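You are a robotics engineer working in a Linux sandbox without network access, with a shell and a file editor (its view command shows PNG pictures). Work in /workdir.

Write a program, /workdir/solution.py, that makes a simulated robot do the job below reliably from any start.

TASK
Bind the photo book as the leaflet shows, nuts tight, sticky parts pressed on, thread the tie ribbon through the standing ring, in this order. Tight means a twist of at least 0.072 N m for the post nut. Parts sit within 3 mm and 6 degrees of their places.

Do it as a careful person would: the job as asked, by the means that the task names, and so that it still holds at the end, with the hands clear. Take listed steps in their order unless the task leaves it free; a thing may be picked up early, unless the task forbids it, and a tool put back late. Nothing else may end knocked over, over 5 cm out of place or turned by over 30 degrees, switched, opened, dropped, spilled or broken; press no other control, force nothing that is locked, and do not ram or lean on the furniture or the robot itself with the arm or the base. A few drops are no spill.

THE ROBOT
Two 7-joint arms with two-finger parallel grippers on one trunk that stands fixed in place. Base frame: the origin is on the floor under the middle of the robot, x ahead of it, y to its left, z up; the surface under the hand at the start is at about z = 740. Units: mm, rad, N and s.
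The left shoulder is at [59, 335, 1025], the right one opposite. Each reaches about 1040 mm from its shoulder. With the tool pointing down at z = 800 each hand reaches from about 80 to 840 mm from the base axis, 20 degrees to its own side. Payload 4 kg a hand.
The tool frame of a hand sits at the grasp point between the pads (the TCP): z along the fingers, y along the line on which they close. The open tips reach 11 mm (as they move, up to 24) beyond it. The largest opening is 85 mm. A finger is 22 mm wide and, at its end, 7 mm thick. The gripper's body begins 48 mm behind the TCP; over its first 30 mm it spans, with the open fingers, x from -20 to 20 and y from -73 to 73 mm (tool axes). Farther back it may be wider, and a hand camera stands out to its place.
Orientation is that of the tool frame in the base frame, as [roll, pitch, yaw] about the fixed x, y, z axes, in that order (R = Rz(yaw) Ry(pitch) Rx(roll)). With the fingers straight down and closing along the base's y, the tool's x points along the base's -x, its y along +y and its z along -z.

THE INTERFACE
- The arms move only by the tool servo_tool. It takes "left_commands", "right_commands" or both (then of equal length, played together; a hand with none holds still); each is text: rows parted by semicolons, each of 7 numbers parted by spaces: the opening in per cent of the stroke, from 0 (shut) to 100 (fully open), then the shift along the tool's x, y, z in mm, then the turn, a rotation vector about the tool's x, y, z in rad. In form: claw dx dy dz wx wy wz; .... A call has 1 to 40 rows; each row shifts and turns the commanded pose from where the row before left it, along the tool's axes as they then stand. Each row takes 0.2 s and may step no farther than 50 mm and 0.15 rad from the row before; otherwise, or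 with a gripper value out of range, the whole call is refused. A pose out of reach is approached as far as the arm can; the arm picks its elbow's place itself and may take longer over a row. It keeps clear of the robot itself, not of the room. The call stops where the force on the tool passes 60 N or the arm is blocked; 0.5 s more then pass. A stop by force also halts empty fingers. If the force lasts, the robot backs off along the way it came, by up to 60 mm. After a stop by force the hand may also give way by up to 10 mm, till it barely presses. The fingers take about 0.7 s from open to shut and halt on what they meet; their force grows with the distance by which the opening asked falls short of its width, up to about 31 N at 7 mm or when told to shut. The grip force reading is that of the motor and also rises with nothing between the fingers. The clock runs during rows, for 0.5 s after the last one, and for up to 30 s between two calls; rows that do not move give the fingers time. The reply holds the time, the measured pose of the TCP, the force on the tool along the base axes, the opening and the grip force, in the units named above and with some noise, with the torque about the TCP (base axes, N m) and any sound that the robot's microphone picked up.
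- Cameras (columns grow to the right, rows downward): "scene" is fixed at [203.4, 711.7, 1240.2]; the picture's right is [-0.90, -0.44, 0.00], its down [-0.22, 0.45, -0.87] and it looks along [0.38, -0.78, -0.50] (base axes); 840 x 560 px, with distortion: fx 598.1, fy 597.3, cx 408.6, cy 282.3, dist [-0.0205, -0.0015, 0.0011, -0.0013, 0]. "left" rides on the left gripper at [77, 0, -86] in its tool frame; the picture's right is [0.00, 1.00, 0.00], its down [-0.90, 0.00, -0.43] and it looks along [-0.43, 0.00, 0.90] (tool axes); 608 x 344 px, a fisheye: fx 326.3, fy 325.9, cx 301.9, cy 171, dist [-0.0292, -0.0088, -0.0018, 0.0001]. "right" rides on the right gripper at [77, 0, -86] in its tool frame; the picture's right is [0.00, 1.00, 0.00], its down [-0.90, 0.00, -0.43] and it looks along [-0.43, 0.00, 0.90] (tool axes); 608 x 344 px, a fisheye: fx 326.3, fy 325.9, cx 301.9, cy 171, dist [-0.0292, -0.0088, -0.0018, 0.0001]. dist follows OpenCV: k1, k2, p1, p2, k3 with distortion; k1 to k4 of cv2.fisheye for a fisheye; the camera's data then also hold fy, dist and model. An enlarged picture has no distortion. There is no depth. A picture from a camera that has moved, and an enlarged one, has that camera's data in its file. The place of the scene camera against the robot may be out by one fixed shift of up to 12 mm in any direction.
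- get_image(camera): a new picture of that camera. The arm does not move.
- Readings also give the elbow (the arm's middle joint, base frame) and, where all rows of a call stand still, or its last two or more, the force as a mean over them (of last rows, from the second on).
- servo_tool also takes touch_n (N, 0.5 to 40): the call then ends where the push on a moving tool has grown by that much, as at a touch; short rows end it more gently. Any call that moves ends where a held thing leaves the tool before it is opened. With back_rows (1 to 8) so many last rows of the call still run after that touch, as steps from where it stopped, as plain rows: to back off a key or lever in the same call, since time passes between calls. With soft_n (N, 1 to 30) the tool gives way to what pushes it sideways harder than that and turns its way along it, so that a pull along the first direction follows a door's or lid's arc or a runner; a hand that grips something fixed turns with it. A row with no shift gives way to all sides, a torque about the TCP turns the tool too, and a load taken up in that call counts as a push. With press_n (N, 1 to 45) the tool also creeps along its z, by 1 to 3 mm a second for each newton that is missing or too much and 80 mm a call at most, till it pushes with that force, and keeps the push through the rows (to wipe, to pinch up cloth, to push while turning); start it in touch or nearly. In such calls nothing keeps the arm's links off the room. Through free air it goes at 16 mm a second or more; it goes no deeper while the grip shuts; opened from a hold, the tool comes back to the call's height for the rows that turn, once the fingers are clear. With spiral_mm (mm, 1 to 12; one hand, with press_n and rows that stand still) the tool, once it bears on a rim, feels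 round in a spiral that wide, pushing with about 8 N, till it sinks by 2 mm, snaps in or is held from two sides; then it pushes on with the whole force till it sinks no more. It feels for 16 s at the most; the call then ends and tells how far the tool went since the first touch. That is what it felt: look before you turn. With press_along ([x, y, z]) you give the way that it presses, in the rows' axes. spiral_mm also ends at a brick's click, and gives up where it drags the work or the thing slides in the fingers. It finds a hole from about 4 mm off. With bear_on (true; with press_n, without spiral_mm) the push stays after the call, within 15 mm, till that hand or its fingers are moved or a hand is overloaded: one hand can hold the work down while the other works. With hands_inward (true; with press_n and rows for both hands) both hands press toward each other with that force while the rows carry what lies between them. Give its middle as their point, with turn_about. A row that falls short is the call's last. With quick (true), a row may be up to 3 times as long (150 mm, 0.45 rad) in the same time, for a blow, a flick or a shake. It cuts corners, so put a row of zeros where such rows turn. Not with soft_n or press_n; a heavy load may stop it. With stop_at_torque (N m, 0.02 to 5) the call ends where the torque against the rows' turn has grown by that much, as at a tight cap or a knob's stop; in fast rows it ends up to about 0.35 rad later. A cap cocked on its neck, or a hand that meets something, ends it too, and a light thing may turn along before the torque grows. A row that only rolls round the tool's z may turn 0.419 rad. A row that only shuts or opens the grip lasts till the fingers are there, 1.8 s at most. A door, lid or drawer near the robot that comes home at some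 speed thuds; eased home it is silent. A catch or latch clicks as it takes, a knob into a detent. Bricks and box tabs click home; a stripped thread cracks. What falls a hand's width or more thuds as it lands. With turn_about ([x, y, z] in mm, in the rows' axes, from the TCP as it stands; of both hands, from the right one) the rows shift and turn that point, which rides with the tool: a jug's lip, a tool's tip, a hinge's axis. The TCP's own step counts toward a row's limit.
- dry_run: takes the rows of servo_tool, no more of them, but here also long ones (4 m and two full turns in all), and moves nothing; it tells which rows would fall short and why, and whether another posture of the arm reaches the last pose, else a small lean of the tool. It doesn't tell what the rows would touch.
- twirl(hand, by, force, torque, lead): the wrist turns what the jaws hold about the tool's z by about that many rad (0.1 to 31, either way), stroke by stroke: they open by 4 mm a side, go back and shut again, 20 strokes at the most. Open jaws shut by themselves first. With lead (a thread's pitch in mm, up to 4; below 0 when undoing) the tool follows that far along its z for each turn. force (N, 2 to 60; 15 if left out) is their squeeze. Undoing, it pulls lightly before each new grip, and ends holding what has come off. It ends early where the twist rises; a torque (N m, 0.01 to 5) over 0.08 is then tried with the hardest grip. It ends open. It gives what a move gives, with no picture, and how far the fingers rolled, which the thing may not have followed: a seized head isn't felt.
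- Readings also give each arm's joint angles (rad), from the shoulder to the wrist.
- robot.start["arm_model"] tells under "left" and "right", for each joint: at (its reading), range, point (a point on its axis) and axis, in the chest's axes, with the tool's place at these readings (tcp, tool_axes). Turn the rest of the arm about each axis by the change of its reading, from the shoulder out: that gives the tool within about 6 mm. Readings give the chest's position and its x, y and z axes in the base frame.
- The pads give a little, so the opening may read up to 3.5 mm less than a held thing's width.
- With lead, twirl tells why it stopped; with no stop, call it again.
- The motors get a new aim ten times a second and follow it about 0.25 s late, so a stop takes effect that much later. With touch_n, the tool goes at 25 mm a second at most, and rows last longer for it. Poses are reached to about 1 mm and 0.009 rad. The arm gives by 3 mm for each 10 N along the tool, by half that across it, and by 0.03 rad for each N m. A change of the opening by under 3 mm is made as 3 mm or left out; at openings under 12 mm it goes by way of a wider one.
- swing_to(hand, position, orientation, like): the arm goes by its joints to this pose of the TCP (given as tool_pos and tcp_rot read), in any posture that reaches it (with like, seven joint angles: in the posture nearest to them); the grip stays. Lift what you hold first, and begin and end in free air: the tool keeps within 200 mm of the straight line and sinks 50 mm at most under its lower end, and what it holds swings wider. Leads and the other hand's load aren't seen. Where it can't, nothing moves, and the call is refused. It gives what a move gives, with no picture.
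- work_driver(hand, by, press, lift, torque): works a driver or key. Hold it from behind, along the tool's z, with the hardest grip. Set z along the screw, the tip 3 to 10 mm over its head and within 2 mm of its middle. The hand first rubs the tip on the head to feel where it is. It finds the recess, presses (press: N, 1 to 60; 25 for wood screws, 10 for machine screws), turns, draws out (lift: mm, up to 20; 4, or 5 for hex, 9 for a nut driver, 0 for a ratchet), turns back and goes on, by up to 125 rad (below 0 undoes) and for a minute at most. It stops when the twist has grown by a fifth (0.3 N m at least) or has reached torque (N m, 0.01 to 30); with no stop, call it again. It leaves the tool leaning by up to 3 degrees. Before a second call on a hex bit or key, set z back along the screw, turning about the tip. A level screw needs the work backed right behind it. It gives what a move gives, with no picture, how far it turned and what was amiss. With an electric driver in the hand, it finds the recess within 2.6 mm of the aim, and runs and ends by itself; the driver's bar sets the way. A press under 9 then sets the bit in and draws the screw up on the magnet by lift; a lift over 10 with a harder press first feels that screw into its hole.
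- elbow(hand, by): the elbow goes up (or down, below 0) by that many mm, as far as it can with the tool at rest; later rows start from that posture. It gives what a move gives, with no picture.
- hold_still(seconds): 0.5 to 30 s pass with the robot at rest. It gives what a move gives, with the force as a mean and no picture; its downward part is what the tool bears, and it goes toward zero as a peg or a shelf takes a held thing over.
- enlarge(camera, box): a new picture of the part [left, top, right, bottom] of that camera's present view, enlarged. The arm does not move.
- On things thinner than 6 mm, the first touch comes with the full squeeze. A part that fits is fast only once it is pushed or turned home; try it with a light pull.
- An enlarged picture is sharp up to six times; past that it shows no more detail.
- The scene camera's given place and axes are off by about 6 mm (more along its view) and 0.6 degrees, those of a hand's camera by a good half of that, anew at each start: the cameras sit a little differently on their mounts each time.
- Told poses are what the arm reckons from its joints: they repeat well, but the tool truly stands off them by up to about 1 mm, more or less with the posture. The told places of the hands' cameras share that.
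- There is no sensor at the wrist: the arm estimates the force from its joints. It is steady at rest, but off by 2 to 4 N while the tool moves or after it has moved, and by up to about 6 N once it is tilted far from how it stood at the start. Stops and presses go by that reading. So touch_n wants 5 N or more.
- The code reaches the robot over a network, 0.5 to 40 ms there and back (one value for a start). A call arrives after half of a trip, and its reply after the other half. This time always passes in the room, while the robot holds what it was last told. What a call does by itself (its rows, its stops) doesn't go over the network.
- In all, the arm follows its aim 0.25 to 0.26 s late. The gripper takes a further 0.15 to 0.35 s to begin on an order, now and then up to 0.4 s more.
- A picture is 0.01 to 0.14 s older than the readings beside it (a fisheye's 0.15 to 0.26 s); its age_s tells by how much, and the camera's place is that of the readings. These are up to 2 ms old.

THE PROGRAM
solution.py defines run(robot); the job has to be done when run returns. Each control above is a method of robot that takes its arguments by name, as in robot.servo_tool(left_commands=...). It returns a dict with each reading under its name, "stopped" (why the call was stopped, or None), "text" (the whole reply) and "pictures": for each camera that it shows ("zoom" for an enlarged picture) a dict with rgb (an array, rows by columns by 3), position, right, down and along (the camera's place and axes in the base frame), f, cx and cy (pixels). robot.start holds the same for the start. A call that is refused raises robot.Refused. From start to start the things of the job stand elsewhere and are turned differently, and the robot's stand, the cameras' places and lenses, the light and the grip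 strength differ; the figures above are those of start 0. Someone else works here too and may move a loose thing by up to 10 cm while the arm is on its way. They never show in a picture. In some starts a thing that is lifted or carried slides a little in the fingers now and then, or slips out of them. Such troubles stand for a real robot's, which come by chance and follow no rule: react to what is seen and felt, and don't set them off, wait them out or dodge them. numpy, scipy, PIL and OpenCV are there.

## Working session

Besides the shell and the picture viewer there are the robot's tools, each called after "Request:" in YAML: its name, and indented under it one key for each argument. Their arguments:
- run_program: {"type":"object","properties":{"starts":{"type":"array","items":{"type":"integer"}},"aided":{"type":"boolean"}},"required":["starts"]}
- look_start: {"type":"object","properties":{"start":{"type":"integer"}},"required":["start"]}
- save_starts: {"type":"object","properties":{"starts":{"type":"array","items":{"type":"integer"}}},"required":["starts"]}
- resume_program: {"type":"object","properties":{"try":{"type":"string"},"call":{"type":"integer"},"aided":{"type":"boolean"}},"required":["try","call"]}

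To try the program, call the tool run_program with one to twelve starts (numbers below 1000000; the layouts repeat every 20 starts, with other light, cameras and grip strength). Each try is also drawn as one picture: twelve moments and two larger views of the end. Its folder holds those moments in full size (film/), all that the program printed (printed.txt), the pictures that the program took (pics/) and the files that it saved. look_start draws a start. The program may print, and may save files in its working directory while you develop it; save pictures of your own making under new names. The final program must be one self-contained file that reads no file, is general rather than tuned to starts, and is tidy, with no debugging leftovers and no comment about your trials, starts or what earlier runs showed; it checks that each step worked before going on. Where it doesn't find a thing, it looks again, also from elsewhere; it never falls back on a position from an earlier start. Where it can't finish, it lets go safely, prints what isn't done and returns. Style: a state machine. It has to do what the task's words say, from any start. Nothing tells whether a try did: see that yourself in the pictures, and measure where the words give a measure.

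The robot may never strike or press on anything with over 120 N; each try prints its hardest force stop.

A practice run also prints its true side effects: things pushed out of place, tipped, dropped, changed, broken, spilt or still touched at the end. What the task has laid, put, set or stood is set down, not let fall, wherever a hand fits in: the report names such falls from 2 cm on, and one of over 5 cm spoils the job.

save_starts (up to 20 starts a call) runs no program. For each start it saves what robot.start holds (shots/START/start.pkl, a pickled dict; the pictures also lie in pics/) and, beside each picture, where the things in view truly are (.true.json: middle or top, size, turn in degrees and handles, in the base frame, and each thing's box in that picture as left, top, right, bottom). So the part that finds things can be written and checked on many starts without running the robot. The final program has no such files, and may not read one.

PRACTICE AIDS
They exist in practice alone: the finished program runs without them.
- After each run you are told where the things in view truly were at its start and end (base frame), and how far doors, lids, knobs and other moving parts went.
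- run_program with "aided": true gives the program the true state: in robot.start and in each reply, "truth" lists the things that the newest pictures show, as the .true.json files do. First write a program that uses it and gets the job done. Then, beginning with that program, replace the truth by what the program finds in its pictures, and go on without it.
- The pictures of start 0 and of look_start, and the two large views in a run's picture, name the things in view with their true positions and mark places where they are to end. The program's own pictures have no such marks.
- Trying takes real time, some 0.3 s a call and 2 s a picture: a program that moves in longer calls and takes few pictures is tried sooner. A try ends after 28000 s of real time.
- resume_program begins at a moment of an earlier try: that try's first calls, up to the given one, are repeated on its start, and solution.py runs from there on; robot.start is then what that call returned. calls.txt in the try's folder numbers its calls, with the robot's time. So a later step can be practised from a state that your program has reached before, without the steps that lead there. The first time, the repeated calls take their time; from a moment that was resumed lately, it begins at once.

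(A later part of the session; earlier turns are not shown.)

```bash
cd /workdir; wc -l src/*.py dev/h.py; cat b.sh
```

```text
   127 src/a_geometry.py
   339 src/b_robot.py
   319 src/c_measure.py
   276 src/d_parts.py
   258 src/e_hand.py
   285 src/e_ribbon.py
   555 src/f_job.py
   125 dev/h.py
  2284 total
#!/bin/bash
# b.sh [STOP_STATE|-] [RUN SNAP [extra.py]] : dev build
cd /workdir; cat src/*.py dev/h.py > solution.py
[ -n "$1" ] && [ "$1" != - ] && echo "STOP_AT = '$1'" >> solution.py
[ -n "$2" ] && python - "$2" "$3" <<'P'
import sys,glob,pickle,base64
d=sorted(glob.glob(f"/workdir/runs/{sys.argv[1]}*"))[0]; s=pickle.load(open(d+"/snaps.pkl",'rb'))[int(sys.argv[2])]
open('/workdir/solution.py','a').write("RESUME = %r\n"%base64.b64encode(pickle.dumps(s))); print("resume",d.split('/')[-1],s[0],"call",s[1])
P
[ -n "$4" ] && cat "$4" >> solution.py
python -m py_compile solution.py
```

```bash
cd /workdir; cat src/e_ribbon.py
```

```text
# ---------------------------------------------------------------- the ribbon

RIBBON = Tint((-0.3, 0.06), (-9.0, -0.3))
FREE_ENDS = (21.0, 23.5, 19.0, 22.0, 25.0, 20.0)
PAD_HALF_WIDTH = 11.0
BASE_TOP = JIG_HEIGHT + JIG_FLOOR
RAMP_LENGTH = 35.0
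PINCHING_FORCE = 16.0
PINCHING_LEANS = np.radians(np.arange(0, 25))
GIVING_LEANS = np.radians(np.arange(-16, 11))
LEAN_BETWEEN_HANDS = math.radians(42)
GRIPPER_HULL = np.concatenate([lattice((-deep, deep), (-wide, wide), z) for deep, wide, z in ((11, 15, 24), (11, 40, -20), (20, 58, -50))])


def corner_at(point, lean):
    """The tool pose with the front corner of the shut pads at a point, and the camera on the -x side."""
    return pinch(point, 0, 0, lean) @ shift(PAD_HALF_WIDTH, 0, 0)


def off_base(jig, points):
    """How far points lie outside the outline of the jig's base."""
    return (abs(apply(inverse(jig @ JIG_BASE), points)[..., :2]) - np.array(JIG_SIZE) / 2).max(-1)


def ribbon_grips(view, jig, free_length):
    """Where a ribbon that lies on the table, or runs up onto the jig's base, can be pinched.

    Returns the places near an end, with x pointing to it, each with a measure of how much more of
    the ribbon lies in the fingers' way; and the places on any straight stretch.
    """
    grid = grid_on(level(*view.middle[:2], TABLE), 1.1 * view.radius, 0.7)
    grid[..., 2] += (BASE_TOP - TABLE) * np.clip(1 - off_base(jig, grid) / RAMP_LENGTH, 0, 1) ** 2
    points = grid[view.sample(grid, solid(view, RIBBON, 1, 1.5)) > 0.5]
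    if len(points) < 100:
        return [], []
    tree = spatial.cKDTree(points)
    steps = tree.sparse_distance_matrix(tree, 1.7).tocsr()
    paths = csgraph.dijkstra(steps, indices=range(0, len(points), 4), limit=free_length + 14)

    def grip_at(point, way):
        on_base = off_base(jig, point) < -3
        grip = level(*point[:2], BASE_TOP if on_base else TABLE, math.atan2(way[1], way[0]))
        soles = apply(grip, lattice(np.arange(-22.5, 3, 3), span(15, 5)))
        bare = sum(view.share(tint, soles) for tint in (GREY, WOOD, RIBBON)) > 0.6
        return [grip] if bare and (on_base or off_base(jig, soles).min() > 1.5) else []

    def grip_near_end(path):
        for first, middle, last in ((free_length - 6, free_length, free_length + 12), (5, 13, 13)):
            before, known, behind = (points[abs(path - length) < 1.5] for length in (first, middle, last))
            if min(map(len, (before, known, behind))) >= 10 and np.ptp(behind, axis=0).max() < 9:
                way = unit((before.mean(0) - behind.mean(0)) * (1, 1, 0))
                return grip_at(known.mean(0) - (free_length - middle) * way, way)
        return []

    ends, stretches = [], []
    lopsided = np.array([np.linalg.norm(point - points[path < 10].mean(0)) for point, path in zip(points[::4], paths)])
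    for index in np.argsort(-lopsided):
        point, path = points[4 * index], paths[index]
        close = points[path < 10]
        beyond = 3 * point - 2 * close.mean(0)
        if lopsided[index] < 0.5 and 100 < len(close) < 240 and index % 3 == 0:
            way = np.linalg.svd(close - close.mean(0), full_matrices=False)[2][0]
            stretches += grip_at(point, way * np.sign(-way @ jig[:3, 1]))
        elif lopsided[index] > 3.8 and 45 < len(close) < 130 and view.shows(beyond) and gap(beyond, view.middle) < 1.1 * view.radius:
            for grip in grip_near_end(path):
                x, y, _ = apply(inverse(grip), points).T
                strays = np.sum((abs(x + PAD_HALF_WIDTH) < PAD_HALF_WIDTH) & (abs(abs(y) - 10) < 3.5)) / 50
                if all(gap(place(grip), place(end)) > 10 for end, _ in ends):
                    ends.append((grip, strays))
    return ends, stretches


def on_ribbon(views, frame, points):
    """Those of the points of a frame that lie on the ribbon in all views."""
    for view in views:
        pixels_per_mm = view.focus / np.linalg.norm(view.middle - view.eye)
        mask = cv2.dilate(view.mask(RIBBON), disc(1.6 * pixels_per_mm))
        points = points[ndimage.map_coordinates(mask, view.project(apply(frame, points)).T[::-1], order=0) > 0.5]
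    return points


class Threading:
    """One hand pushes the ribbon's end through the hoop from behind, and the other draws it on.

    Places near the hoop are given in its frame, whose x points to the robot. The taker leans back
    so far that its camera looks through the hoop.
    """

    def __init__(self, giver, taker, jig, hoop):
        self.giver, self.taker, self.jig, self.hoop = giver, taker, jig, hoop
        self.yard = jig @ level(0, 110, TABLE - JIG_HEIGHT, -QUARTER)
        self.spare_place = self.yard
        self.leans = [lean for lean in GIVING_LEANS if giver.chain.reach(self.giving((-30, 0, 10), lean)) < UTMOST_REACH]
        if not self.leans:
            raise Trouble("the standing ring is out of reach")
        self.behind = giver.overhead(self.giving((-48, 0, 12), self.nearest_lean(0.0)), 0, UTMOST_REACH)
        self.aside = self.taking((60, -taker.sign * 190, 55))

    def nearest_lean(self, wanted):
        return min(self.leans, key=lambda lean: abs(lean - wanted))

    def giving(self, point, lean):
        return self.hoop @ corner_at(point, lean)

    def taking(self, point, lean=math.radians(45)):
        return self.hoop @ pinch(point, math.pi, 0, -lean)

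    def corner(self):
        return apply(inverse(self.hoop) @ self.giver.pose, (-PAD_HALF_WIDTH, 0, tip_reach(0)))

    def pinching(self, grip):
        """The giver's most upright pose for a grip behind the book, or None. Upright it holds best."""
        poses = (grip @ corner_at((0, 0, 0), lean) for lean in PINCHING_LEANS)
        pose = next((pose for pose in poses if self.giver.chain.reach(raised(pose, 30)) < UTMOST_REACH - 1), None)
        if pose is None or abs(heading(inverse(self.yard) @ grip)) > 2.2:
            return None
        x, y, _ = apply(inverse(self.jig) @ pose, GRIPPER_HULL).T
        return pose if abs(x).max() < 105 and y.min() > 36 and self.giver.can_work(pose) else None

    def pinch_up(self, target):
        giver = self.giver
        giver.opening = 15
        giver.travel(raised(target, 30))
        giver.approach(target, (20, 16))
        if not giver.go(raised(target, 4), pace=3, touch_n=7) or giver.lower(raised(target, -8), 5):
            raise Trouble("the fingers do not come down beside the ribbon")
        giver.wait(4, press_n=PINCHING_FORCE)
        giver.opening = 0
        giver.wait(8, press_n=PINCHING_FORCE)
        giver.forget_aim()
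        giver.go(raised(target, 30), pace=6)

    def lay_down(self, target):
        giver = self.giver
        giver.move(giver.overhead(target, giver.pose[2, 3], UTMOST_REACH), raised(target, 16), pace=10)
        giver.go(raised(target, 4), pace=4, touch_n=7)
        giver.release(16)

    def stir(self, stretches, count):
        """Drags a stretch of the ribbon to where it has more room, so that an end trails after it."""
        local = inverse(self.yard)
        for grip in sorted(stretches, key=lambda pose: gap(place(local @ pose), (45 - 30 * (count % 3), 0)))[:40]:
            x, y, _ = place(local @ grip)
            goals = (self.yard @ shift(x + way * math.copysign(1, -x), -math.copysign(20, y), 0) for way in (50, 35, 20))
            target, goal = self.pinching(grip), next((pose for pose in map(self.pinching, goals) if pose is not None), None)
            if target is not None and goal is not None:
                self.pinch_up(target)
                return self.lay_down(goal)

    def pinch_end(self, count):
        """Looks for an end of the ribbon and pinches it up. Tells whether there was one to try."""
        giver = self.giver
        ahead, yaw = ((-10, 180), (-10, 165), (-45, 195))[count % 3]
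        view = giver.watch(apply(self.yard, (ahead, 0, 0)), 100, 250, giver.sign * math.radians(yaw))
        ends, stretches = ribbon_grips(view, self.jig, FREE_ENDS[count % len(FREE_ENDS)])
        choices = [(inverse(self.yard) @ end, self.pinching(end), strays) for end, strays in ends]
        choices = [(strays + abs(heading(end)) - 4 * tilt(target) - 0.003 * end[0, 3], end[1, 3], target)
                   for end, target, strays in choices if target is not None]
        if not choices:
            self.stir(stretches, count)
            return False
        _, side, target = min(choices, key=lambda choice: choice[0])
        self.spare_place = self.yard @ shift(10, math.copysign(40, side), 0)
        self.pinch_up(target)
        return True

    def survey(self, sides):
        """The points of the ribbon's free end, as the taker sees it from several sides."""
        taker, corner, views = self.taker, self.corner(), []
        for aside in sides:
            taker.move(self.taking((45, -taker.sign * aside, 40)))
            taker.wait()
            views.append(taker.look(apply(self.hoop, corner + (14, 0, 0)), 34))
        cone = lattice(np.arange(3, 42, 0.5), span(16, 0.5), np.arange(-28, 26, 0.5))
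        cone = cone[(abs(cone[:, 1]) < 3 + 0.5 * cone[:, 0]) & (cone[:, 2] > -2 - 1.8 * cone[:, 0]) & (cone[:, 2] < 10 + cone[:, 0])]
        return on_ribbon(views, self.hoop, corner + cone)

    def free_end(self):
        """The root and the tip of the end that stands out from the giver's fingers, or None."""
        points = self.survey((130, 45, -50))
        lengths = np.linalg.norm(points - self.corner(), axis=1)
        if len(points) < 200 or lengths.min() > 11 or not 17 < np.percentile(lengths, 98) < 36:
            return None
        return points[points[:, 0] < points[:, 0].min() + 3].mean(0), points[lengths > np.percentile(lengths, 98) - 2].mean(0)

    def fetch(self, first):
        """Brings an end of the ribbon to behind the hoop; a pinch may well miss it."""
        giver, taker = self.giver, self.taker
        taker.opening = 0
        taker.travel(self.aside)
        for count in range(first, first + 7):
            if self.pinch_end(count):
                giver.move(giver.overhead(giver.pose, self.behind[2, 3], UTMOST_REACH), self.behind, pace=12)
                end = self.free_end()
                if end is not None:
                    return end
                self.break_off()
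        raise Trouble("no end of the ribbon can be got hold of")

    def push_through(self, root, tip, height):
        """Levels the free end, leads its tip into the hoop at a height, and brings the fingers up to the hoop."""
        giver, tool = self.giver, inverse(self.hoop) @ self.giver.pose
        lean = self.nearest_lean(math.asin(-tool[0, 2]) + math.asin(unit(tip - root)[2]))
        root, tip = apply(corner_at((0, 0, 0), lean) @ inverse(tool), (root, tip))
        lowest = -5.5 - 2 * PAD_HALF_WIDTH * min(lean, 0)
        ahead = np.array([-6 - tip[0], -tip[1], max(height - tip[2], lowest)])
        home = np.array([-3.2 - (6 + root[2]) * max(lean, 0), -root[1], max(2.5 - root[2], lowest)])
        for back, pace in ((6, 6), (0, 2)):
            giver.move(giver.overhead(self.giving(ahead - (back, 0, 0), lean), 0, UTMOST_REACH + 4), pace=pace)
        if not giver.go(self.giving(ahead + (min(8, home[0] - ahead[0]), 0, 0), lean), self.giving(home, lean), pace=2, touch_n=6):
            raise Trouble("the fingers meet something behind the standing ring")
        return lean

    def insert(self, end):
        """Pushes the free end through the hoop. Tells the giver's lean and where the end shows."""
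        for height in (0, 2.5, -2.5):
            lean = self.push_through(*end, height)
            points = self.survey((-50, 130, 45))
            through = points[(points[:, 0] > 10) & (points[:, 0] < 15)]
            if len(through) > 30 and abs(through[:, 1].mean()) < 7 and through[:, 2].mean() < 8:
                return lean, through.mean(0)
            self.giver.move(self.giving(self.corner() - (20, 0, 0), lean), self.behind, pace=5)
            end = self.free_end()
            if end is None:
                break
        raise Trouble("the ribbon's end has not come through the standing ring")

    def hand_over(self, lean, end):
        giver, taker = self.giver, self.taker
        lean = max(lean, 0) + LEAN_BETWEEN_HANDS
        tips = np.array([2.5 + PAD_HALF_WIDTH * math.cos(lean), np.clip(end[1], -3, 3), np.clip(end[2] - 5, -2.3, 3)])
        taker.opening = 22
        taker.move(self.taking(tips + (30, 0, 6), lean), pace=20)
        taker.move(self.taking(tips + (14, 0, 1), lean), pace=5)
        if not taker.go(self.taking(tips, lean), pace=2, touch_n=7):
            raise Trouble("the fingers meet something before the standing ring")
        taker.jaws(0)
        if taker.width > 1.2:
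            raise Trouble("the fingers have shut on the standing ring")
        giver.jaws(18)
        giver.wait(3)
        giver.move(shift(*(-8 * self.hoop[:3, 0] + 12 * UP)) @ giver.pose, giver.overhead(giver.pose), pace=10)
        return lean

    def draw(self, hand, posing, leans):
        """Draws about half of the ribbon through, and lays its end down on the jig's base."""
        way = (45, 0, 3), (90, 0, 0), (128, 0, -15), (122, 0, BASE_TOP - self.hoop[2, 3] + 5)
        first, *others = map(posing, way, leans)
        hand.move(first, pace=4)
        hand.move(*others, pace=6)
        hand.release(16)

    def draw_on(self, outlet):
        """Takes an end that lies through the hoop, where it stands out over the ring's foot, and draws it on."""
        giver = self.giver
        target = self.giving((2 * PAD_HALF_WIDTH + 12.5, outlet[1], 0.8 - HOOP_HEIGHT), 0)
        giver.opening = 14
        giver.travel(raised(target, HOVER))
        giver.approach(target, (20, 12, 8, 6))
        if not giver.lower(target, 5):
            giver.go(raised(giver.pose, 0.4))
        giver.jaws(0)
        self.draw(giver, self.giving, (0, 0.2, 0.35, 0.35))

    def check(self):
        """Where the ribbon comes out of the hoop, or None, and whether it has been drawn well through."""
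        giver, hoop = self.giver, self.hoop
        views = [giver.watch(apply(hoop, (20, 0, -15)), 65, 230, giver.sign * yaw, math.radians(55)) for yaw in (0.1, 1.0)]
        inlet, outlet = (on_ribbon(views, hoop, lattice(x + span(2.5, 0.5), span(8, 0.5), np.arange(-14, -5, 0.5))) for x in (-17, 17))
        hanging = on_ribbon(views, hoop, lattice(48 + span(6, 1), span(30, 1), np.arange(-84, 0)))
        return (outlet.mean(0), len(hanging) > 20) if min(len(inlet), len(outlet)) > 20 else (None, False)

    def break_off(self):
        """Takes the taker away from the hoop, and has the giver lay down what it may hold behind it."""
        giver, taker = self.giver, self.taker
        if gap(place(taker.pose), place(self.hoop)) < 45:
            taker.jaws(22)
            taker.go(shift(*(35 * self.hoop[:3, 0] + 25 * UP)) @ taker.pose, pace=8)
        taker.opening = 0
        taker.move(taker.overhead(taker.pose, self.aside[2, 3]), self.aside)
        if giver.opening == 0 and giver.pose[2, 3] > self.hoop[2, 3] and self.corner()[0] < 0:
            giver.go(shift(*(-20 * self.hoop[:3, 0])) @ giver.pose, self.behind, pace=5)
            self.lay_down(next(pose for pose in map(self.pinching, (self.spare_place, self.yard)) if pose is not None))
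```

```bash
cd /workdir; cat src/f_job.py
```

```text
# ---------------------------------------------------------------- the job

SHEETS = [sheet for leaf in PAGES for sheet in (leaf, SPACER)] + [FRONT_COVER]
FLOORS = np.cumsum([BACK_COVER.thickness] + [sheet.thickness for sheet in SHEETS])
STACK_TOP = FLOORS[-1]
THREAD_PITCH = 0.8
NUT_TORQUE = 0.1
ATTEMPTS = 6
BOTH_WAYS = (0, math.pi)

GREEN_TAG_SEAT = shift(45.5, 0, -1.35)
HEART_SEAT = shift(-11, 0, 3)
WHITE_TAG_SEAT = shift(45, 0, 3)
RING_SEAT = shift(34, 0, 4.5)

COVER_SPOT = shift(-35, -110, JIG_FLOOR)
RING_SPOT = shift(42, -103, JIG_FLOOR)
NUT_SPOTS = [shift(80, -128, JIG_FLOOR), shift(80, -82, JIG_FLOOR)]


class State(enum.Enum):
    FIND_JIG = "finding the jig"
    CALIBRATE = "measuring the cameras"
    PARK_COVER = "laying out the back cover"
    PARK_RING = "laying out the standing ring"
    PARK_NUT = "laying out the nuts"
    GREEN_TAG = "laying the green tag in the jig"
    BACK_COVER = "laying the back cover in the jig"
    PRESS_COVER = "pressing the back cover on the green tag"
    SHEET = "stacking the pages, the spacers and the front cover"
    SQUARE = "squaring the stack"
    SET_NUT = "setting the nuts on the posts"
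    TIGHTEN_NUT = "tightening the nuts"
    HEART = "sticking on the heart"
    WHITE_TAG = "sticking on the white tag"
    RING = "sticking on the standing ring"
    RIBBON = "threading the ribbon"
    DONE = "done"
    GIVEN_UP = "given up"


def offset(goal, pose):
    """How far a pose is off its goal: sideways, in height, in heading and in tilt (degrees)."""
    miss = inverse(goal) @ pose
    return np.array([gap(place(miss), (0, 0)), abs(miss[2, 3]), *np.degrees([abs(heading(miss)), tilt(miss)])])


class Job:
    """The steps of the leaflet. Each state's method checks its work and returns the next state."""

    def __init__(self, robot):
        link = Link(robot)
        self.left, self.right = self.hands = Hand(link, "left"), Hand(link, "right")
        self.active = None
        self.jig = self.cover = self.front = self.ring = self.home = None
        self.nuts = [None] * len(POSTS)
        self.books, self.left_at, self.emptied, self.faults = {}, {}, [], []
        self.laid = self.tight = self.failures = 0
        self.nut_height = POST_TOP

    # ------------------------------------------------------------ finding and taking

    def rest(self, hand):
        y = hand.sign * 335 if self.jig is None else self.jig[1, 3] + hand.sign * 380
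        hand.travel(level(390, y, 940, hand.sign * QUARTER) @ FINGERS_DOWN)

    def use(self, hand):
        """Hands the table over to one arm."""
        if self.active is not hand:
            self.rest(self.left if hand is self.right else self.right)
            self.active = hand
        return hand

    def nearer_hand(self, point):
        return min(self.hands, key=lambda hand: gap(hand.chain.shoulder, point))

    def board(self, hand):
        """The middle of the board on a hand's side of the jig."""
        return apply(self.jig, (-244 * hand.sign, -83, 756.5 - JIG_HEIGHT))

    def is_loose(self, part, pose):
        """Whether a thing at a pose is not the other kit's, not the ribbon and not one that is known."""
        x, y, _ = local = apply(inverse(self.jig), place(pose))
        if part.tint is BRASS:
            known = [place(thing) for thing in (*self.nuts, self.ring) if thing is not None] + list(apply(self.jig, POSTS))
            return not (y > 70 and (x > 250 or abs(x) < 60)) and all(gap(spot, place(pose)) > 13 for spot in known)
        return not (y > 70 and x > 250) and (part is not SPACER or gap(local, POSTS.mean(0)) > 6)

    def spots(self, part, view):
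        """Where a wide view shows a part, on the boards and the table or on the book."""
        top = JIG_HEIGHT + FLOORS[min(self.laid, len(SHEETS))]

        def over_book(pose):
            return (abs(apply(inverse(self.jig), view.on_plane(view.project(place(pose)), top))[:2]) < (80, 45)).all()

        found = [pose for pose in part.spot(part, view, RACK - 2) if not over_book(pose)]
        if self.failures and view.shows(place(self.jig)):
            found += [pose for pose in part.spot(part, view, top) if over_book(pose)]
        return sorted((pose for pose in found if self.is_loose(part, pose)), key=lambda pose: gap(place(pose), place(self.jig)))

    def guesses(self, hand, part):
        """Where a part may be: where it was left or seen before, and then what ever wider looking about shows."""
        if part in self.left_at:
            yield self.left_at.pop(part)
        if hand.overview is not None and part.body is None and not self.failures:
            yield from [pose for pose in self.spots(part, hand.overview)
                        if all(gap(place(pose), spot) > 15 for spot in self.emptied)][:1]
        for out, ahead, yaw in ((25, 0, 90), (-150, 20, 90), (0, 25, 0), (100, -50, 135), (100, 60, 45),
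                                (-230, 0, 45), (-100, -130, 90), (-100, 130, 135)):
            try:
                view = hand.watch(self.board(hand) + (ahead, hand.sign * out, 0), 210, 370, hand.sign * math.radians(yaw))
            except OutOfSight:
                continue
            hand.overview = view if out == 25 else hand.overview
            yield from self.spots(part, view)[:3]

    def find(self, hand, part):
        self.use(hand)
        refuted = []
        for guess in self.guesses(hand, part):
            if sum(gap(place(guess), spot) < 10 for spot in refuted) > 1:
                continue
            try:
                sighting = hand.inspect(part, guess, self.failures > 0)
            except OutOfSight:
                sighting = None
            if sighting is not None:
                return sighting
            refuted.append(place(guess))
        raise Trouble(f"the {part.name} is not to be seen")

    def pick_up(self, hand, part, goal, yaws, known=None):
        """Takes a flat part by its first hold. If that is barred, the part is first put back by another."""
        make_grip = hand.shallow_grip if part is HEART else hand.level_grip
        for _ in range(3):
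            sighting = self.find(hand, part) if known is None else Sighting(part, known, [])
            if len(sighting.views) == 1:
                self.home = sighting.pose
                self.emptied.append(place(self.home))
            home = self.jig @ COVER_SPOT if self.home is None else self.home
            usual = make_grip(sighting, part.holds[0], goal, yaws)
            others = [make_grip(sighting, hold, home, BOTH_WAYS) for hold in part.holds[1:] if len(sighting.views) > 1]
            grips = [usual] * (usual is not None) + [grip._replace(drawback=0.8) for grip in others if grip is not None]
            if not grips:
                raise Trouble(f"the {part.name} lies out of reach")
            grip = grips[hindrances(sighting, grips, hand.missed).argmin()]
            self.left_at[part] = sighting.pose
            hand.take(sighting, grip)
            if grip is usual:
                return
            hand.set_down(hand.aim_for(home))
            self.left_at[part] = home
        raise Trouble(f"the {part.name} cannot be taken as it has to be")

    def stands_at(self, pose, spot):
        return pose is not None and tilt(pose) < 0.2 and np.linalg.norm(place(pose) - place(self.jig @ spot)) < 9

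    def upend(self, part, spot, needed_now):
        """Takes a nut or the ring as it lies, stands it on the jig's base, and returns its pose.

        One that stands wedged in on the bare board stays there until it is needed.
        """
        hand = self.right
        sighting = self.find(hand, part)
        if self.stands_at(sighting.pose, spot):
            return levelled(sighting.pose)
        grips = upending_grips(part, sighting.pose)
        scores = hindrances(sighting, grips, hand.missed)
        if not needed_now and sighting.pose[2, 3] < BOARD + 2 and tilt(sighting.pose) < 0.2 and scores.min() > 1:
            return sighting.pose
        scores += [0.05 * (sighting.pose @ grip.pose)[:3, 0] @ self.jig[:3, 0] for grip in grips]
        grip = next((grips[k] for k in scores.argsort() if hand.suits(sighting.pose @ grips[k].pose)), None)
        if grip is None:
            raise Trouble(f"the {part.name} lies out of reach")
        self.left_at[part] = sighting.pose
        hand.take(sighting, grip)
        hand.stand_up(self.jig @ spot)
        self.left_at[part] = self.jig @ spot
        sighting = hand.inspect(part, self.jig @ spot)
        if sighting is None or not self.stands_at(sighting.pose, spot):
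            raise Trouble(f"the {part.name} does not stand")
        return levelled(sighting.pose)

    # ------------------------------------------------------------ laying and checking

    def measure_jig(self, hand):
        view = hand.look_down(place(self.jig @ JIG_BASE), 150, 300)
        pose = clearest([view], JIG_EDGES, variations(self.jig, x=span(12, 1.5), y=span(12, 1.5), yaw=span(0.06, 0.015)), 1.5)
        pose, _ = fit_edges([view], JIG_EDGES, pose, LYING, (3, 2))
        pose, share = fit_edges([view], JIG_EDGES, pose, leeway(2, 2, 1, 0, 0, 1), (1.5, 1.5))
        if share < 0.6:
            raise Trouble("the jig does not show clearly")
        self.jig = level(*place(pose)[:2], JIG_HEIGHT, heading(pose))

    def measure_laid(self, hand, part, goal):
        """The pose of a flat part that should lie at a goal, or None if it does not show there."""
        view = hand.look_down(apply(goal, (0, 0, part.thickness)), part.radius + 5)
        guess = clearest([view], part.edges, variations(goal, x=span(4, 1), y=span(4, 1), yaw=span(0.1, 0.025)), 0.7)
        pose, share = fit_edges([view], part.edges, guess, leeway(3, 3, 2, 2, 2, 3), (2, 1, 1, 1))
        return pose if share > 0.5 and (part.spot is not spot_sheets or shows_sheet(part, view, pose)) else None

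    def in_place(self, hand, part, goal, limits):
        """The pose of a flat part if it lies at a goal within limits, or else None."""
        pose = self.measure_laid(self.use(hand), part, goal)
        if pose is not None and (offset(goal, pose) > limits).any():
            self.left_at[part] = pose
            return None
        return pose

    def lay(self, hand, part, goal, limits, put):
        """Has a flat part put at a goal, unless a try before has left it there, and returns its pose."""
        pose = self.in_place(hand, part, goal, limits) if self.failures else None
        if pose is None:
            put(self.use(hand), part, goal)
            pose = self.in_place(hand, part, goal, limits)
        if pose is None:
            raise Trouble(f"the {part.name} does not lie in its place")
        return pose

    def book(self, hand):
        """The back cover's pose as one hand measures it."""
        if hand.side not in self.books:
            cover = self.measure_laid(self.use(hand), BACK_COVER, self.jig)
            if cover is None:
                raise Trouble("the back cover does not show in the jig")
            self.books[hand.side] = levelled(cover)
        return self.books[hand.side]

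    def onto_posts(self, hand, seat, posts, floor, depth):
        """Lowers the held part over posts; tells how far it went down on them."""
        for _ in range(3):
            beside = self.book(hand) @ shift(28, 0, POST_TOP + 6) @ seat
            hand.carry(hand.eased(hand.aim_for(beside), place(beside), reach=UTMOST_REACH - 5))
            view = hand.look(apply(self.book(hand), posts.mean(0) + (14, 0, POST_TOP + 3)), 48)
            hand.regauge(view)
            book = measure_posts(view, self.book(hand), posts, floor + 1)
            if book is None:
                raise Trouble("the posts do not show")
            over = raised(book, POST_TOP) @ seat
            target = hand.eased(hand.aim_for(over), place(over), reach=UTMOST_REACH)
            hand.approach(target, (6, 4.5, 3, 1.5))
            hand.lower(raised(target, -depth), 5)
            hand.check_hold()
            sunk = target[2, 3] - hand.pose[2, 3] + JIG_HEIGHT - book[2, 3]
            if sunk > 1.4:
                self.books[hand.side] = book
                return sunk
            hand.move(raised(target, 6), pace=5)
        raise Trouble(f"the {hand.part.name} does not go onto the posts")

    def put_aside(self, hand, part, goal):
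        self.pick_up(hand, part, goal, BOTH_WAYS)
        hand.set_down(hand.aim_for(goal))

    def put_in_recess(self, hand, part, goal):
        self.pick_up(hand, part, goal, BOTH_WAYS)
        hand.carry(hand.aim_for(raised(goal, 16)))
        hand.regauge()
        target = hand.aim_for(goal)
        hand.approach(target, (14, 10, 7, 4))
        hand.lower(raised(target, 0.2))
        hand.go(*(hand.aim_for(goal @ shift(0, way, 0)) for way in (0.8, 0.8, -0.8, -0.8, 0)), pace=1)
        hand.release(6)

    def put_between_guides(self, hand, part, goal):
        self.pick_up(hand, part, goal, BOTH_WAYS[::-1], None if self.failures else self.cover)
        hand.carry(hand.aim_for(raised(goal, 20)))
        hand.regauge()
        target = hand.aim_for(goal)
        hand.approach(target, (18, 16, 14, 12))
        if not hand.lower(raised(target, 2.5), 8) and hand.pose[2, 3] > target[2, 3] + 4:
            raise Trouble("the back cover does not go between the guides")
        hand.release(12)

    def put_on_posts(self, hand, part, goal):
        floor, seat = FLOORS[self.laid], shift(POSTS[0, 0] - part.holes, 0, 0)
        self.pick_up(hand, part, raised(goal, POST_TOP + 6 - floor), BOTH_WAYS[::-1] if part.holes else BOTH_WAYS)
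        self.onto_posts(hand, seat, POSTS, floor, 5)
        lowest = 12 + 12 * math.sin(math.pi - tilt(hand.pose))
        hand.go(hand.aim_for(raised(self.book(hand), max(floor + 3, lowest)) @ seat), pace=3, touch_n=8)
        hand.release(8)

    def put_on_cover(self, hand, part, goal):
        self.pick_up(hand, part, goal, BOTH_WAYS)
        hand.carry(hand.eased(hand.aim_for(raised(goal, 16)), place(goal)))
        if part is not HEART:
            hand.regauge()
        target = hand.eased(hand.aim_for(goal), place(goal))
        hand.approach(target, (10, 7, 5, 3))
        hand.check_hold()
        hand.lower(raised(target, 0.5), 5)
        hand.release(6)

    def stick_on(self, part, seat, glue):
        """Lays a flat sticky part on the front cover and presses on it above its glue."""
        hand, goal = self.right, self.front_cover() @ seat
        pose = self.lay(hand, part, goal, (2.2, 2, 4.5, 5), self.put_on_cover)
        hand.press(apply(pose, (*glue, part.thickness)), heading(goal))
        if self.in_place(hand, part, goal, (3, 2, 6, 5)) is None:
            self.faults.append(f"the {part.name} has shifted under the press")

    def front_cover(self):
        """The front cover's pose as the right hand measures it."""
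        if self.front is None:
            hand = self.use(self.right)
            pose = self.in_place(hand, FRONT_COVER, raised(self.book(hand), FLOORS[-2]), (5, 2.5, 5, 3))
            if pose is None:
                raise Trouble("the front cover does not show on the book")
            self.front = levelled(pose)
        return self.front

    def nut_on_post(self, hand, post):
        """Whether a nut shows on a post; its height there is noted."""
        guess = raised(post, STACK_TOP + 2)
        pose = upright_nut(hand.look_round(NUT.middle(guess), NUT.radius + 10), guess)
        if pose is not None:
            self.nut_height, self.nuts[self.tight] = pose[2, 3] - post[2, 3], pose
        return pose is not None

    # ------------------------------------------------------------ the states

    def find_jig(self):
        hand = self.use(self.left)
        for x, y, yaw in ((540, 10, 90), (480, -20, 45), (620, -20, 0), (540, 90, 0), (540, -90, 60)):
            view = hand.watch(np.array([x, y, JIG_HEIGHT + JIG_FLOOR]), 260, 450, math.radians(yaw))
            hand.grey = table_grey([view])
            self.jig = spot_jig(view)
            if self.jig is not None:
                self.right.wall = self.jig[1, 3] - 600
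                return State.CALIBRATE
        raise Trouble("the jig is not to be seen")

    def calibrate(self):
        for hand in self.hands:
            self.use(hand)
            middle = self.board(hand)
            views = [hand.watch(middle, 170, distance, hand.sign * math.radians(yaw + 15 * self.failures), math.radians(slope))
                     for yaw, slope, distance in ((0, 65, 330), (45, 80, 260), (90, 65, 260), (90, 90, 330), (135, 70, 260), (180, 80, 260))]
            hand.grey = table_grey(views)
            calibrate(hand, views, middle)
        self.measure_jig(self.right)
        return State.PARK_COVER

    def park_cover(self):
        self.cover = self.lay(self.right, BACK_COVER, self.jig @ COVER_SPOT, (6, 3, 8, 5), self.put_aside)
        return State.PARK_RING

    def park_ring(self):
        self.ring = self.upend(RING, RING_SPOT, False)
        return State.PARK_NUT

    def park_nut(self):
        slot = sum(nut is not None for nut in self.nuts)
        self.nuts[slot] = self.upend(NUT, NUT_SPOTS[slot], False)
        return State.PARK_NUT if slot + 1 < len(POSTS) else State.GREEN_TAG

    def green_tag(self):
        self.measure_jig(self.use(self.right))
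        self.right.overview = None
        self.lay(self.right, GREEN_TAG, self.jig @ GREEN_TAG_SEAT, (2.3, 2, 3.5, 3), self.put_in_recess)
        return State.BACK_COVER

    def back_cover(self):
        self.measure_jig(self.use(self.right))
        self.left_at.setdefault(BACK_COVER, self.cover)
        self.lay(self.right, BACK_COVER, self.jig, (2, 3.5, 2, 4), self.put_between_guides)
        return State.PRESS_COVER

    def press_cover(self):
        hand = self.use(self.right)
        hand.press(apply(self.jig, (30, 0, BACK_COVER.thickness)), heading(self.jig), 25)
        self.book(self.right)
        self.book(self.left)
        return State.SHEET

    def sheet(self):
        part = SHEETS[self.laid]
        hand = self.right if part is SPACER else self.left
        goal = self.book(hand) @ shift(POSTS[0, 0] - part.holes, 0, FLOORS[self.laid])
        self.lay(hand, part, goal, (2.5, 2.5, 4.5, 4), self.put_on_posts)
        self.laid += 1
        return State.SHEET if self.laid < len(SHEETS) else State.SQUARE

    def square(self):
        hand = self.use(self.nearer_hand(place(self.jig)))
        book = self.book(hand)
        grips = (book @ pinch((24, 0, 11), yaw, 58, lean) for lean in LEANS for yaw in BOTH_WAYS[::-hand.sign])
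        target = next((grip for grip in grips if hand.suits(grip)), None)
        if target is None:
            raise Trouble("the stack is out of reach")
        hand.opening = 74
        hand.travel(raised(target, HOVER))
        hand.approach(target, (HOVER - 2, HOVER - 4, HOVER - 6))
        if not hand.go(target, pace=3, touch_n=9):
            raise Trouble("the fingers do not pass the stack")
        hand.jaws(54)
        hand.release(14)
        if self.in_place(hand, FRONT_COVER, raised(book, FLOORS[-2]), (2, 2.5, 2.5, 3)) is None:
            raise Trouble("the stack is not square")
        return State.SET_NUT if self.tight < len(POSTS) else State.HEART

    def set_nut(self):
        slot = self.tight
        hand = self.nearer_hand(apply(self.jig, POSTS[slot]))
        if self.failures and self.nut_on_post(self.use(hand), self.book(hand) @ shift(*POSTS[slot])):
            return State.TIGHTEN_NUT
        pose, self.nuts[slot] = self.nuts[slot], None
        if not self.stands_at(pose, NUT_SPOTS[slot]):
            if pose is not None:
                self.left_at[NUT] = pose
            pose = self.upend(NUT, NUT_SPOTS[slot], True)
        self.left_at[NUT] = level(*place(pose)[:2], JIG_HEIGHT + JIG_FLOOR, heading(self.jig))
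        hold = NUT.holds[0]
        grip = Grip(pinch(hold.point, math.pi if hand is self.left else 0, hold.width), hold.width, 10)
        self.use(hand).take(Sighting(NUT, self.left_at[NUT], []), grip)
        self.nut_height = POST_TOP - self.onto_posts(hand, shift(*POSTS[slot]), POSTS[slot:], STACK_TOP, 6)
        return State.TIGHTEN_NUT

    def tighten_nut(self):
        hand, width = self.active, NUT.holds[0].width
        post = levelled(self.book(hand) @ shift(*POSTS[self.tight]))
        hand.part = None
        for _ in range(9):
            if hand.width > width + 2:
                hand.opening = width + 8
                far = np.linalg.norm(place(hand.pose) - place(post)) > 75
                yaw = hand.sign * QUARTER if far else heading(hand.pose @ inverse(FINGERS_DOWN))
                tips = apply(post, (0, 0, max(self.nut_height, STACK_TOP) + 2.5))
                target = hand.eased(pinch(tips, yaw, width), tips, reach=UTMOST_REACH)
                if far:
                    hand.travel(raised(target, HOVER))
                hand.go(target, pace=2, touch_n=9)
            reply = hand.link.call("twirl", hand=hand.side, by=7.5, lead=THREAD_PITCH, torque=NUT_TORQUE)
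            hand.forget_aim()
            self.nut_height -= THREAD_PITCH * reply["fingers rolled"] / (2 * math.pi)
            tight = "torque asked for" in (reply["stopped"] or "")
            if tight:
                break
        hand.opening = width + 8
        hand.withdraw()
        if not self.nut_on_post(hand, post):
            if self.failures:
                return State.SET_NUT
            raise Trouble("the nut does not show on its post")
        if not tight or self.nut_height > STACK_TOP + 1.5:
            raise Trouble("the nut is not tight")
        self.tight += 1
        return State.SET_NUT if self.tight < len(POSTS) else State.HEART

    def heart(self):
        self.stick_on(HEART, HEART_SEAT, (0, 2))
        return State.WHITE_TAG

    def white_tag(self):
        self.stick_on(WHITE_TAG, WHITE_TAG_SEAT, (-13, 0))
        return State.RING

    def ring_on(self):
        hand, goal = self.use(self.right), self.front_cover() @ RING_SEAT
        pose, self.ring = self.ring, None
        if not self.stands_at(pose, RING_SPOT):
            if pose is not None:
                self.left_at[RING] = pose
            pose = self.upend(RING, RING_SPOT, True)
        self.left_at[RING] = level(*place(pose), heading(goal) + wrap(heading(pose) - heading(goal), math.pi))
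        sighting = Sighting(RING, self.left_at[RING], [])
        grip = hand.shallow_grip(sighting, RING.holds[0], goal, BOTH_WAYS)
        if grip is None:
            raise Trouble("the standing ring lies out of reach")
        hand.take(sighting, grip)
        target = hand.eased(hand.aim_for(goal), place(goal))
        hand.carry(raised(target, 16))
        hand.approach(target, (10, 7, 5, 3))
        hand.check_hold()
        hand.push(22)
        self.left_at[RING] = goal
        hand.release(14)
        sighting = hand.inspect(RING, goal)
        if sighting is None:
            raise Trouble("the standing ring does not show in its place")
        pose = level(*place(sighting.pose)[:2], goal[2, 3], heading(goal) + wrap(heading(sighting.pose) - heading(goal), math.pi))
        if (offset(goal, pose) > (2.6, 2, 5.5, 5)).any():
            raise Trouble("the standing ring has stuck beside its place")
        self.ring = pose
        return State.RIBBON

    def ribbon(self):
        hoop = self.ring @ level(0, 0, HOOP_HEIGHT, -QUARTER)
        giver = self.use(self.nearer_hand(place(hoop)))
        taker = self.left if giver is self.right else self.right
        threading = Threading(giver, taker, self.jig, hoop)
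        outlet, drawn = threading.check() if self.failures else (None, False)
        if outlet is None:
            try:
                lean = threading.hand_over(*threading.insert(threading.fetch(self.failures)))
            except Trouble:
                threading.break_off()
                self.rest(taker)
                raise
            threading.draw(self.use(taker), threading.taking, (lean, lean / 2, 0, 0))
            self.use(giver)
        elif not drawn:
            threading.draw_on(outlet)
        if not drawn and not threading.check()[1]:
            raise Trouble("the ribbon does not run well through the standing ring")
        return State.DONE

    # ------------------------------------------------------------ the machine

    def step(self, state):
        """Works one state, and after a trouble tries it again a few times."""
        methods = {State.FIND_JIG: self.find_jig, State.CALIBRATE: self.calibrate, State.PARK_COVER: self.park_cover,
                   State.PARK_RING: self.park_ring, State.PARK_NUT: self.park_nut, State.GREEN_TAG: self.green_tag,
                   State.BACK_COVER: self.back_cover, State.PRESS_COVER: self.press_cover, State.SHEET: self.sheet,
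                   State.SQUARE: self.square, State.SET_NUT: self.set_nut, State.TIGHTEN_NUT: self.tighten_nut,
                   State.HEART: self.heart, State.WHITE_TAG: self.white_tag, State.RING: self.ring_on,
                   State.RIBBON: self.ribbon}
        try:
            following = methods[state]()
        except Trouble as trouble:
            print(f"While {state.value}: {trouble}.")
            self.failures += 1
            self.recover()
            return state if self.failures < ATTEMPTS else State.GIVEN_UP
        self.failures, self.home = 0, None
        self.left_at.clear()
        return following

    def recover(self):
        try:
            self.active.let_go()
        except Trouble as trouble:
            print(f"While letting go: {trouble}.")

    def finish(self):
        for hand in self.hands:
            try:
                hand.opening = FULL_OPENING
                self.rest(hand)
            except Trouble as trouble:
                print(f"While clearing the hands: {trouble}.")


def run(robot):
    job, state = Job(robot), State.FIND_JIG
    while state not in (State.DONE, State.GIVEN_UP):
        last, state = state, job.step(state)
    job.finish()
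    if state is State.GIVEN_UP:
        steps = list(State)
        job.faults += [step.value for step in steps[steps.index(last):steps.index(State.DONE)]]
    if job.faults:
        print("Not done as asked:", "; ".join(job.faults))
    else:
        print("The photo book is bound and the ribbon is threaded.")
```

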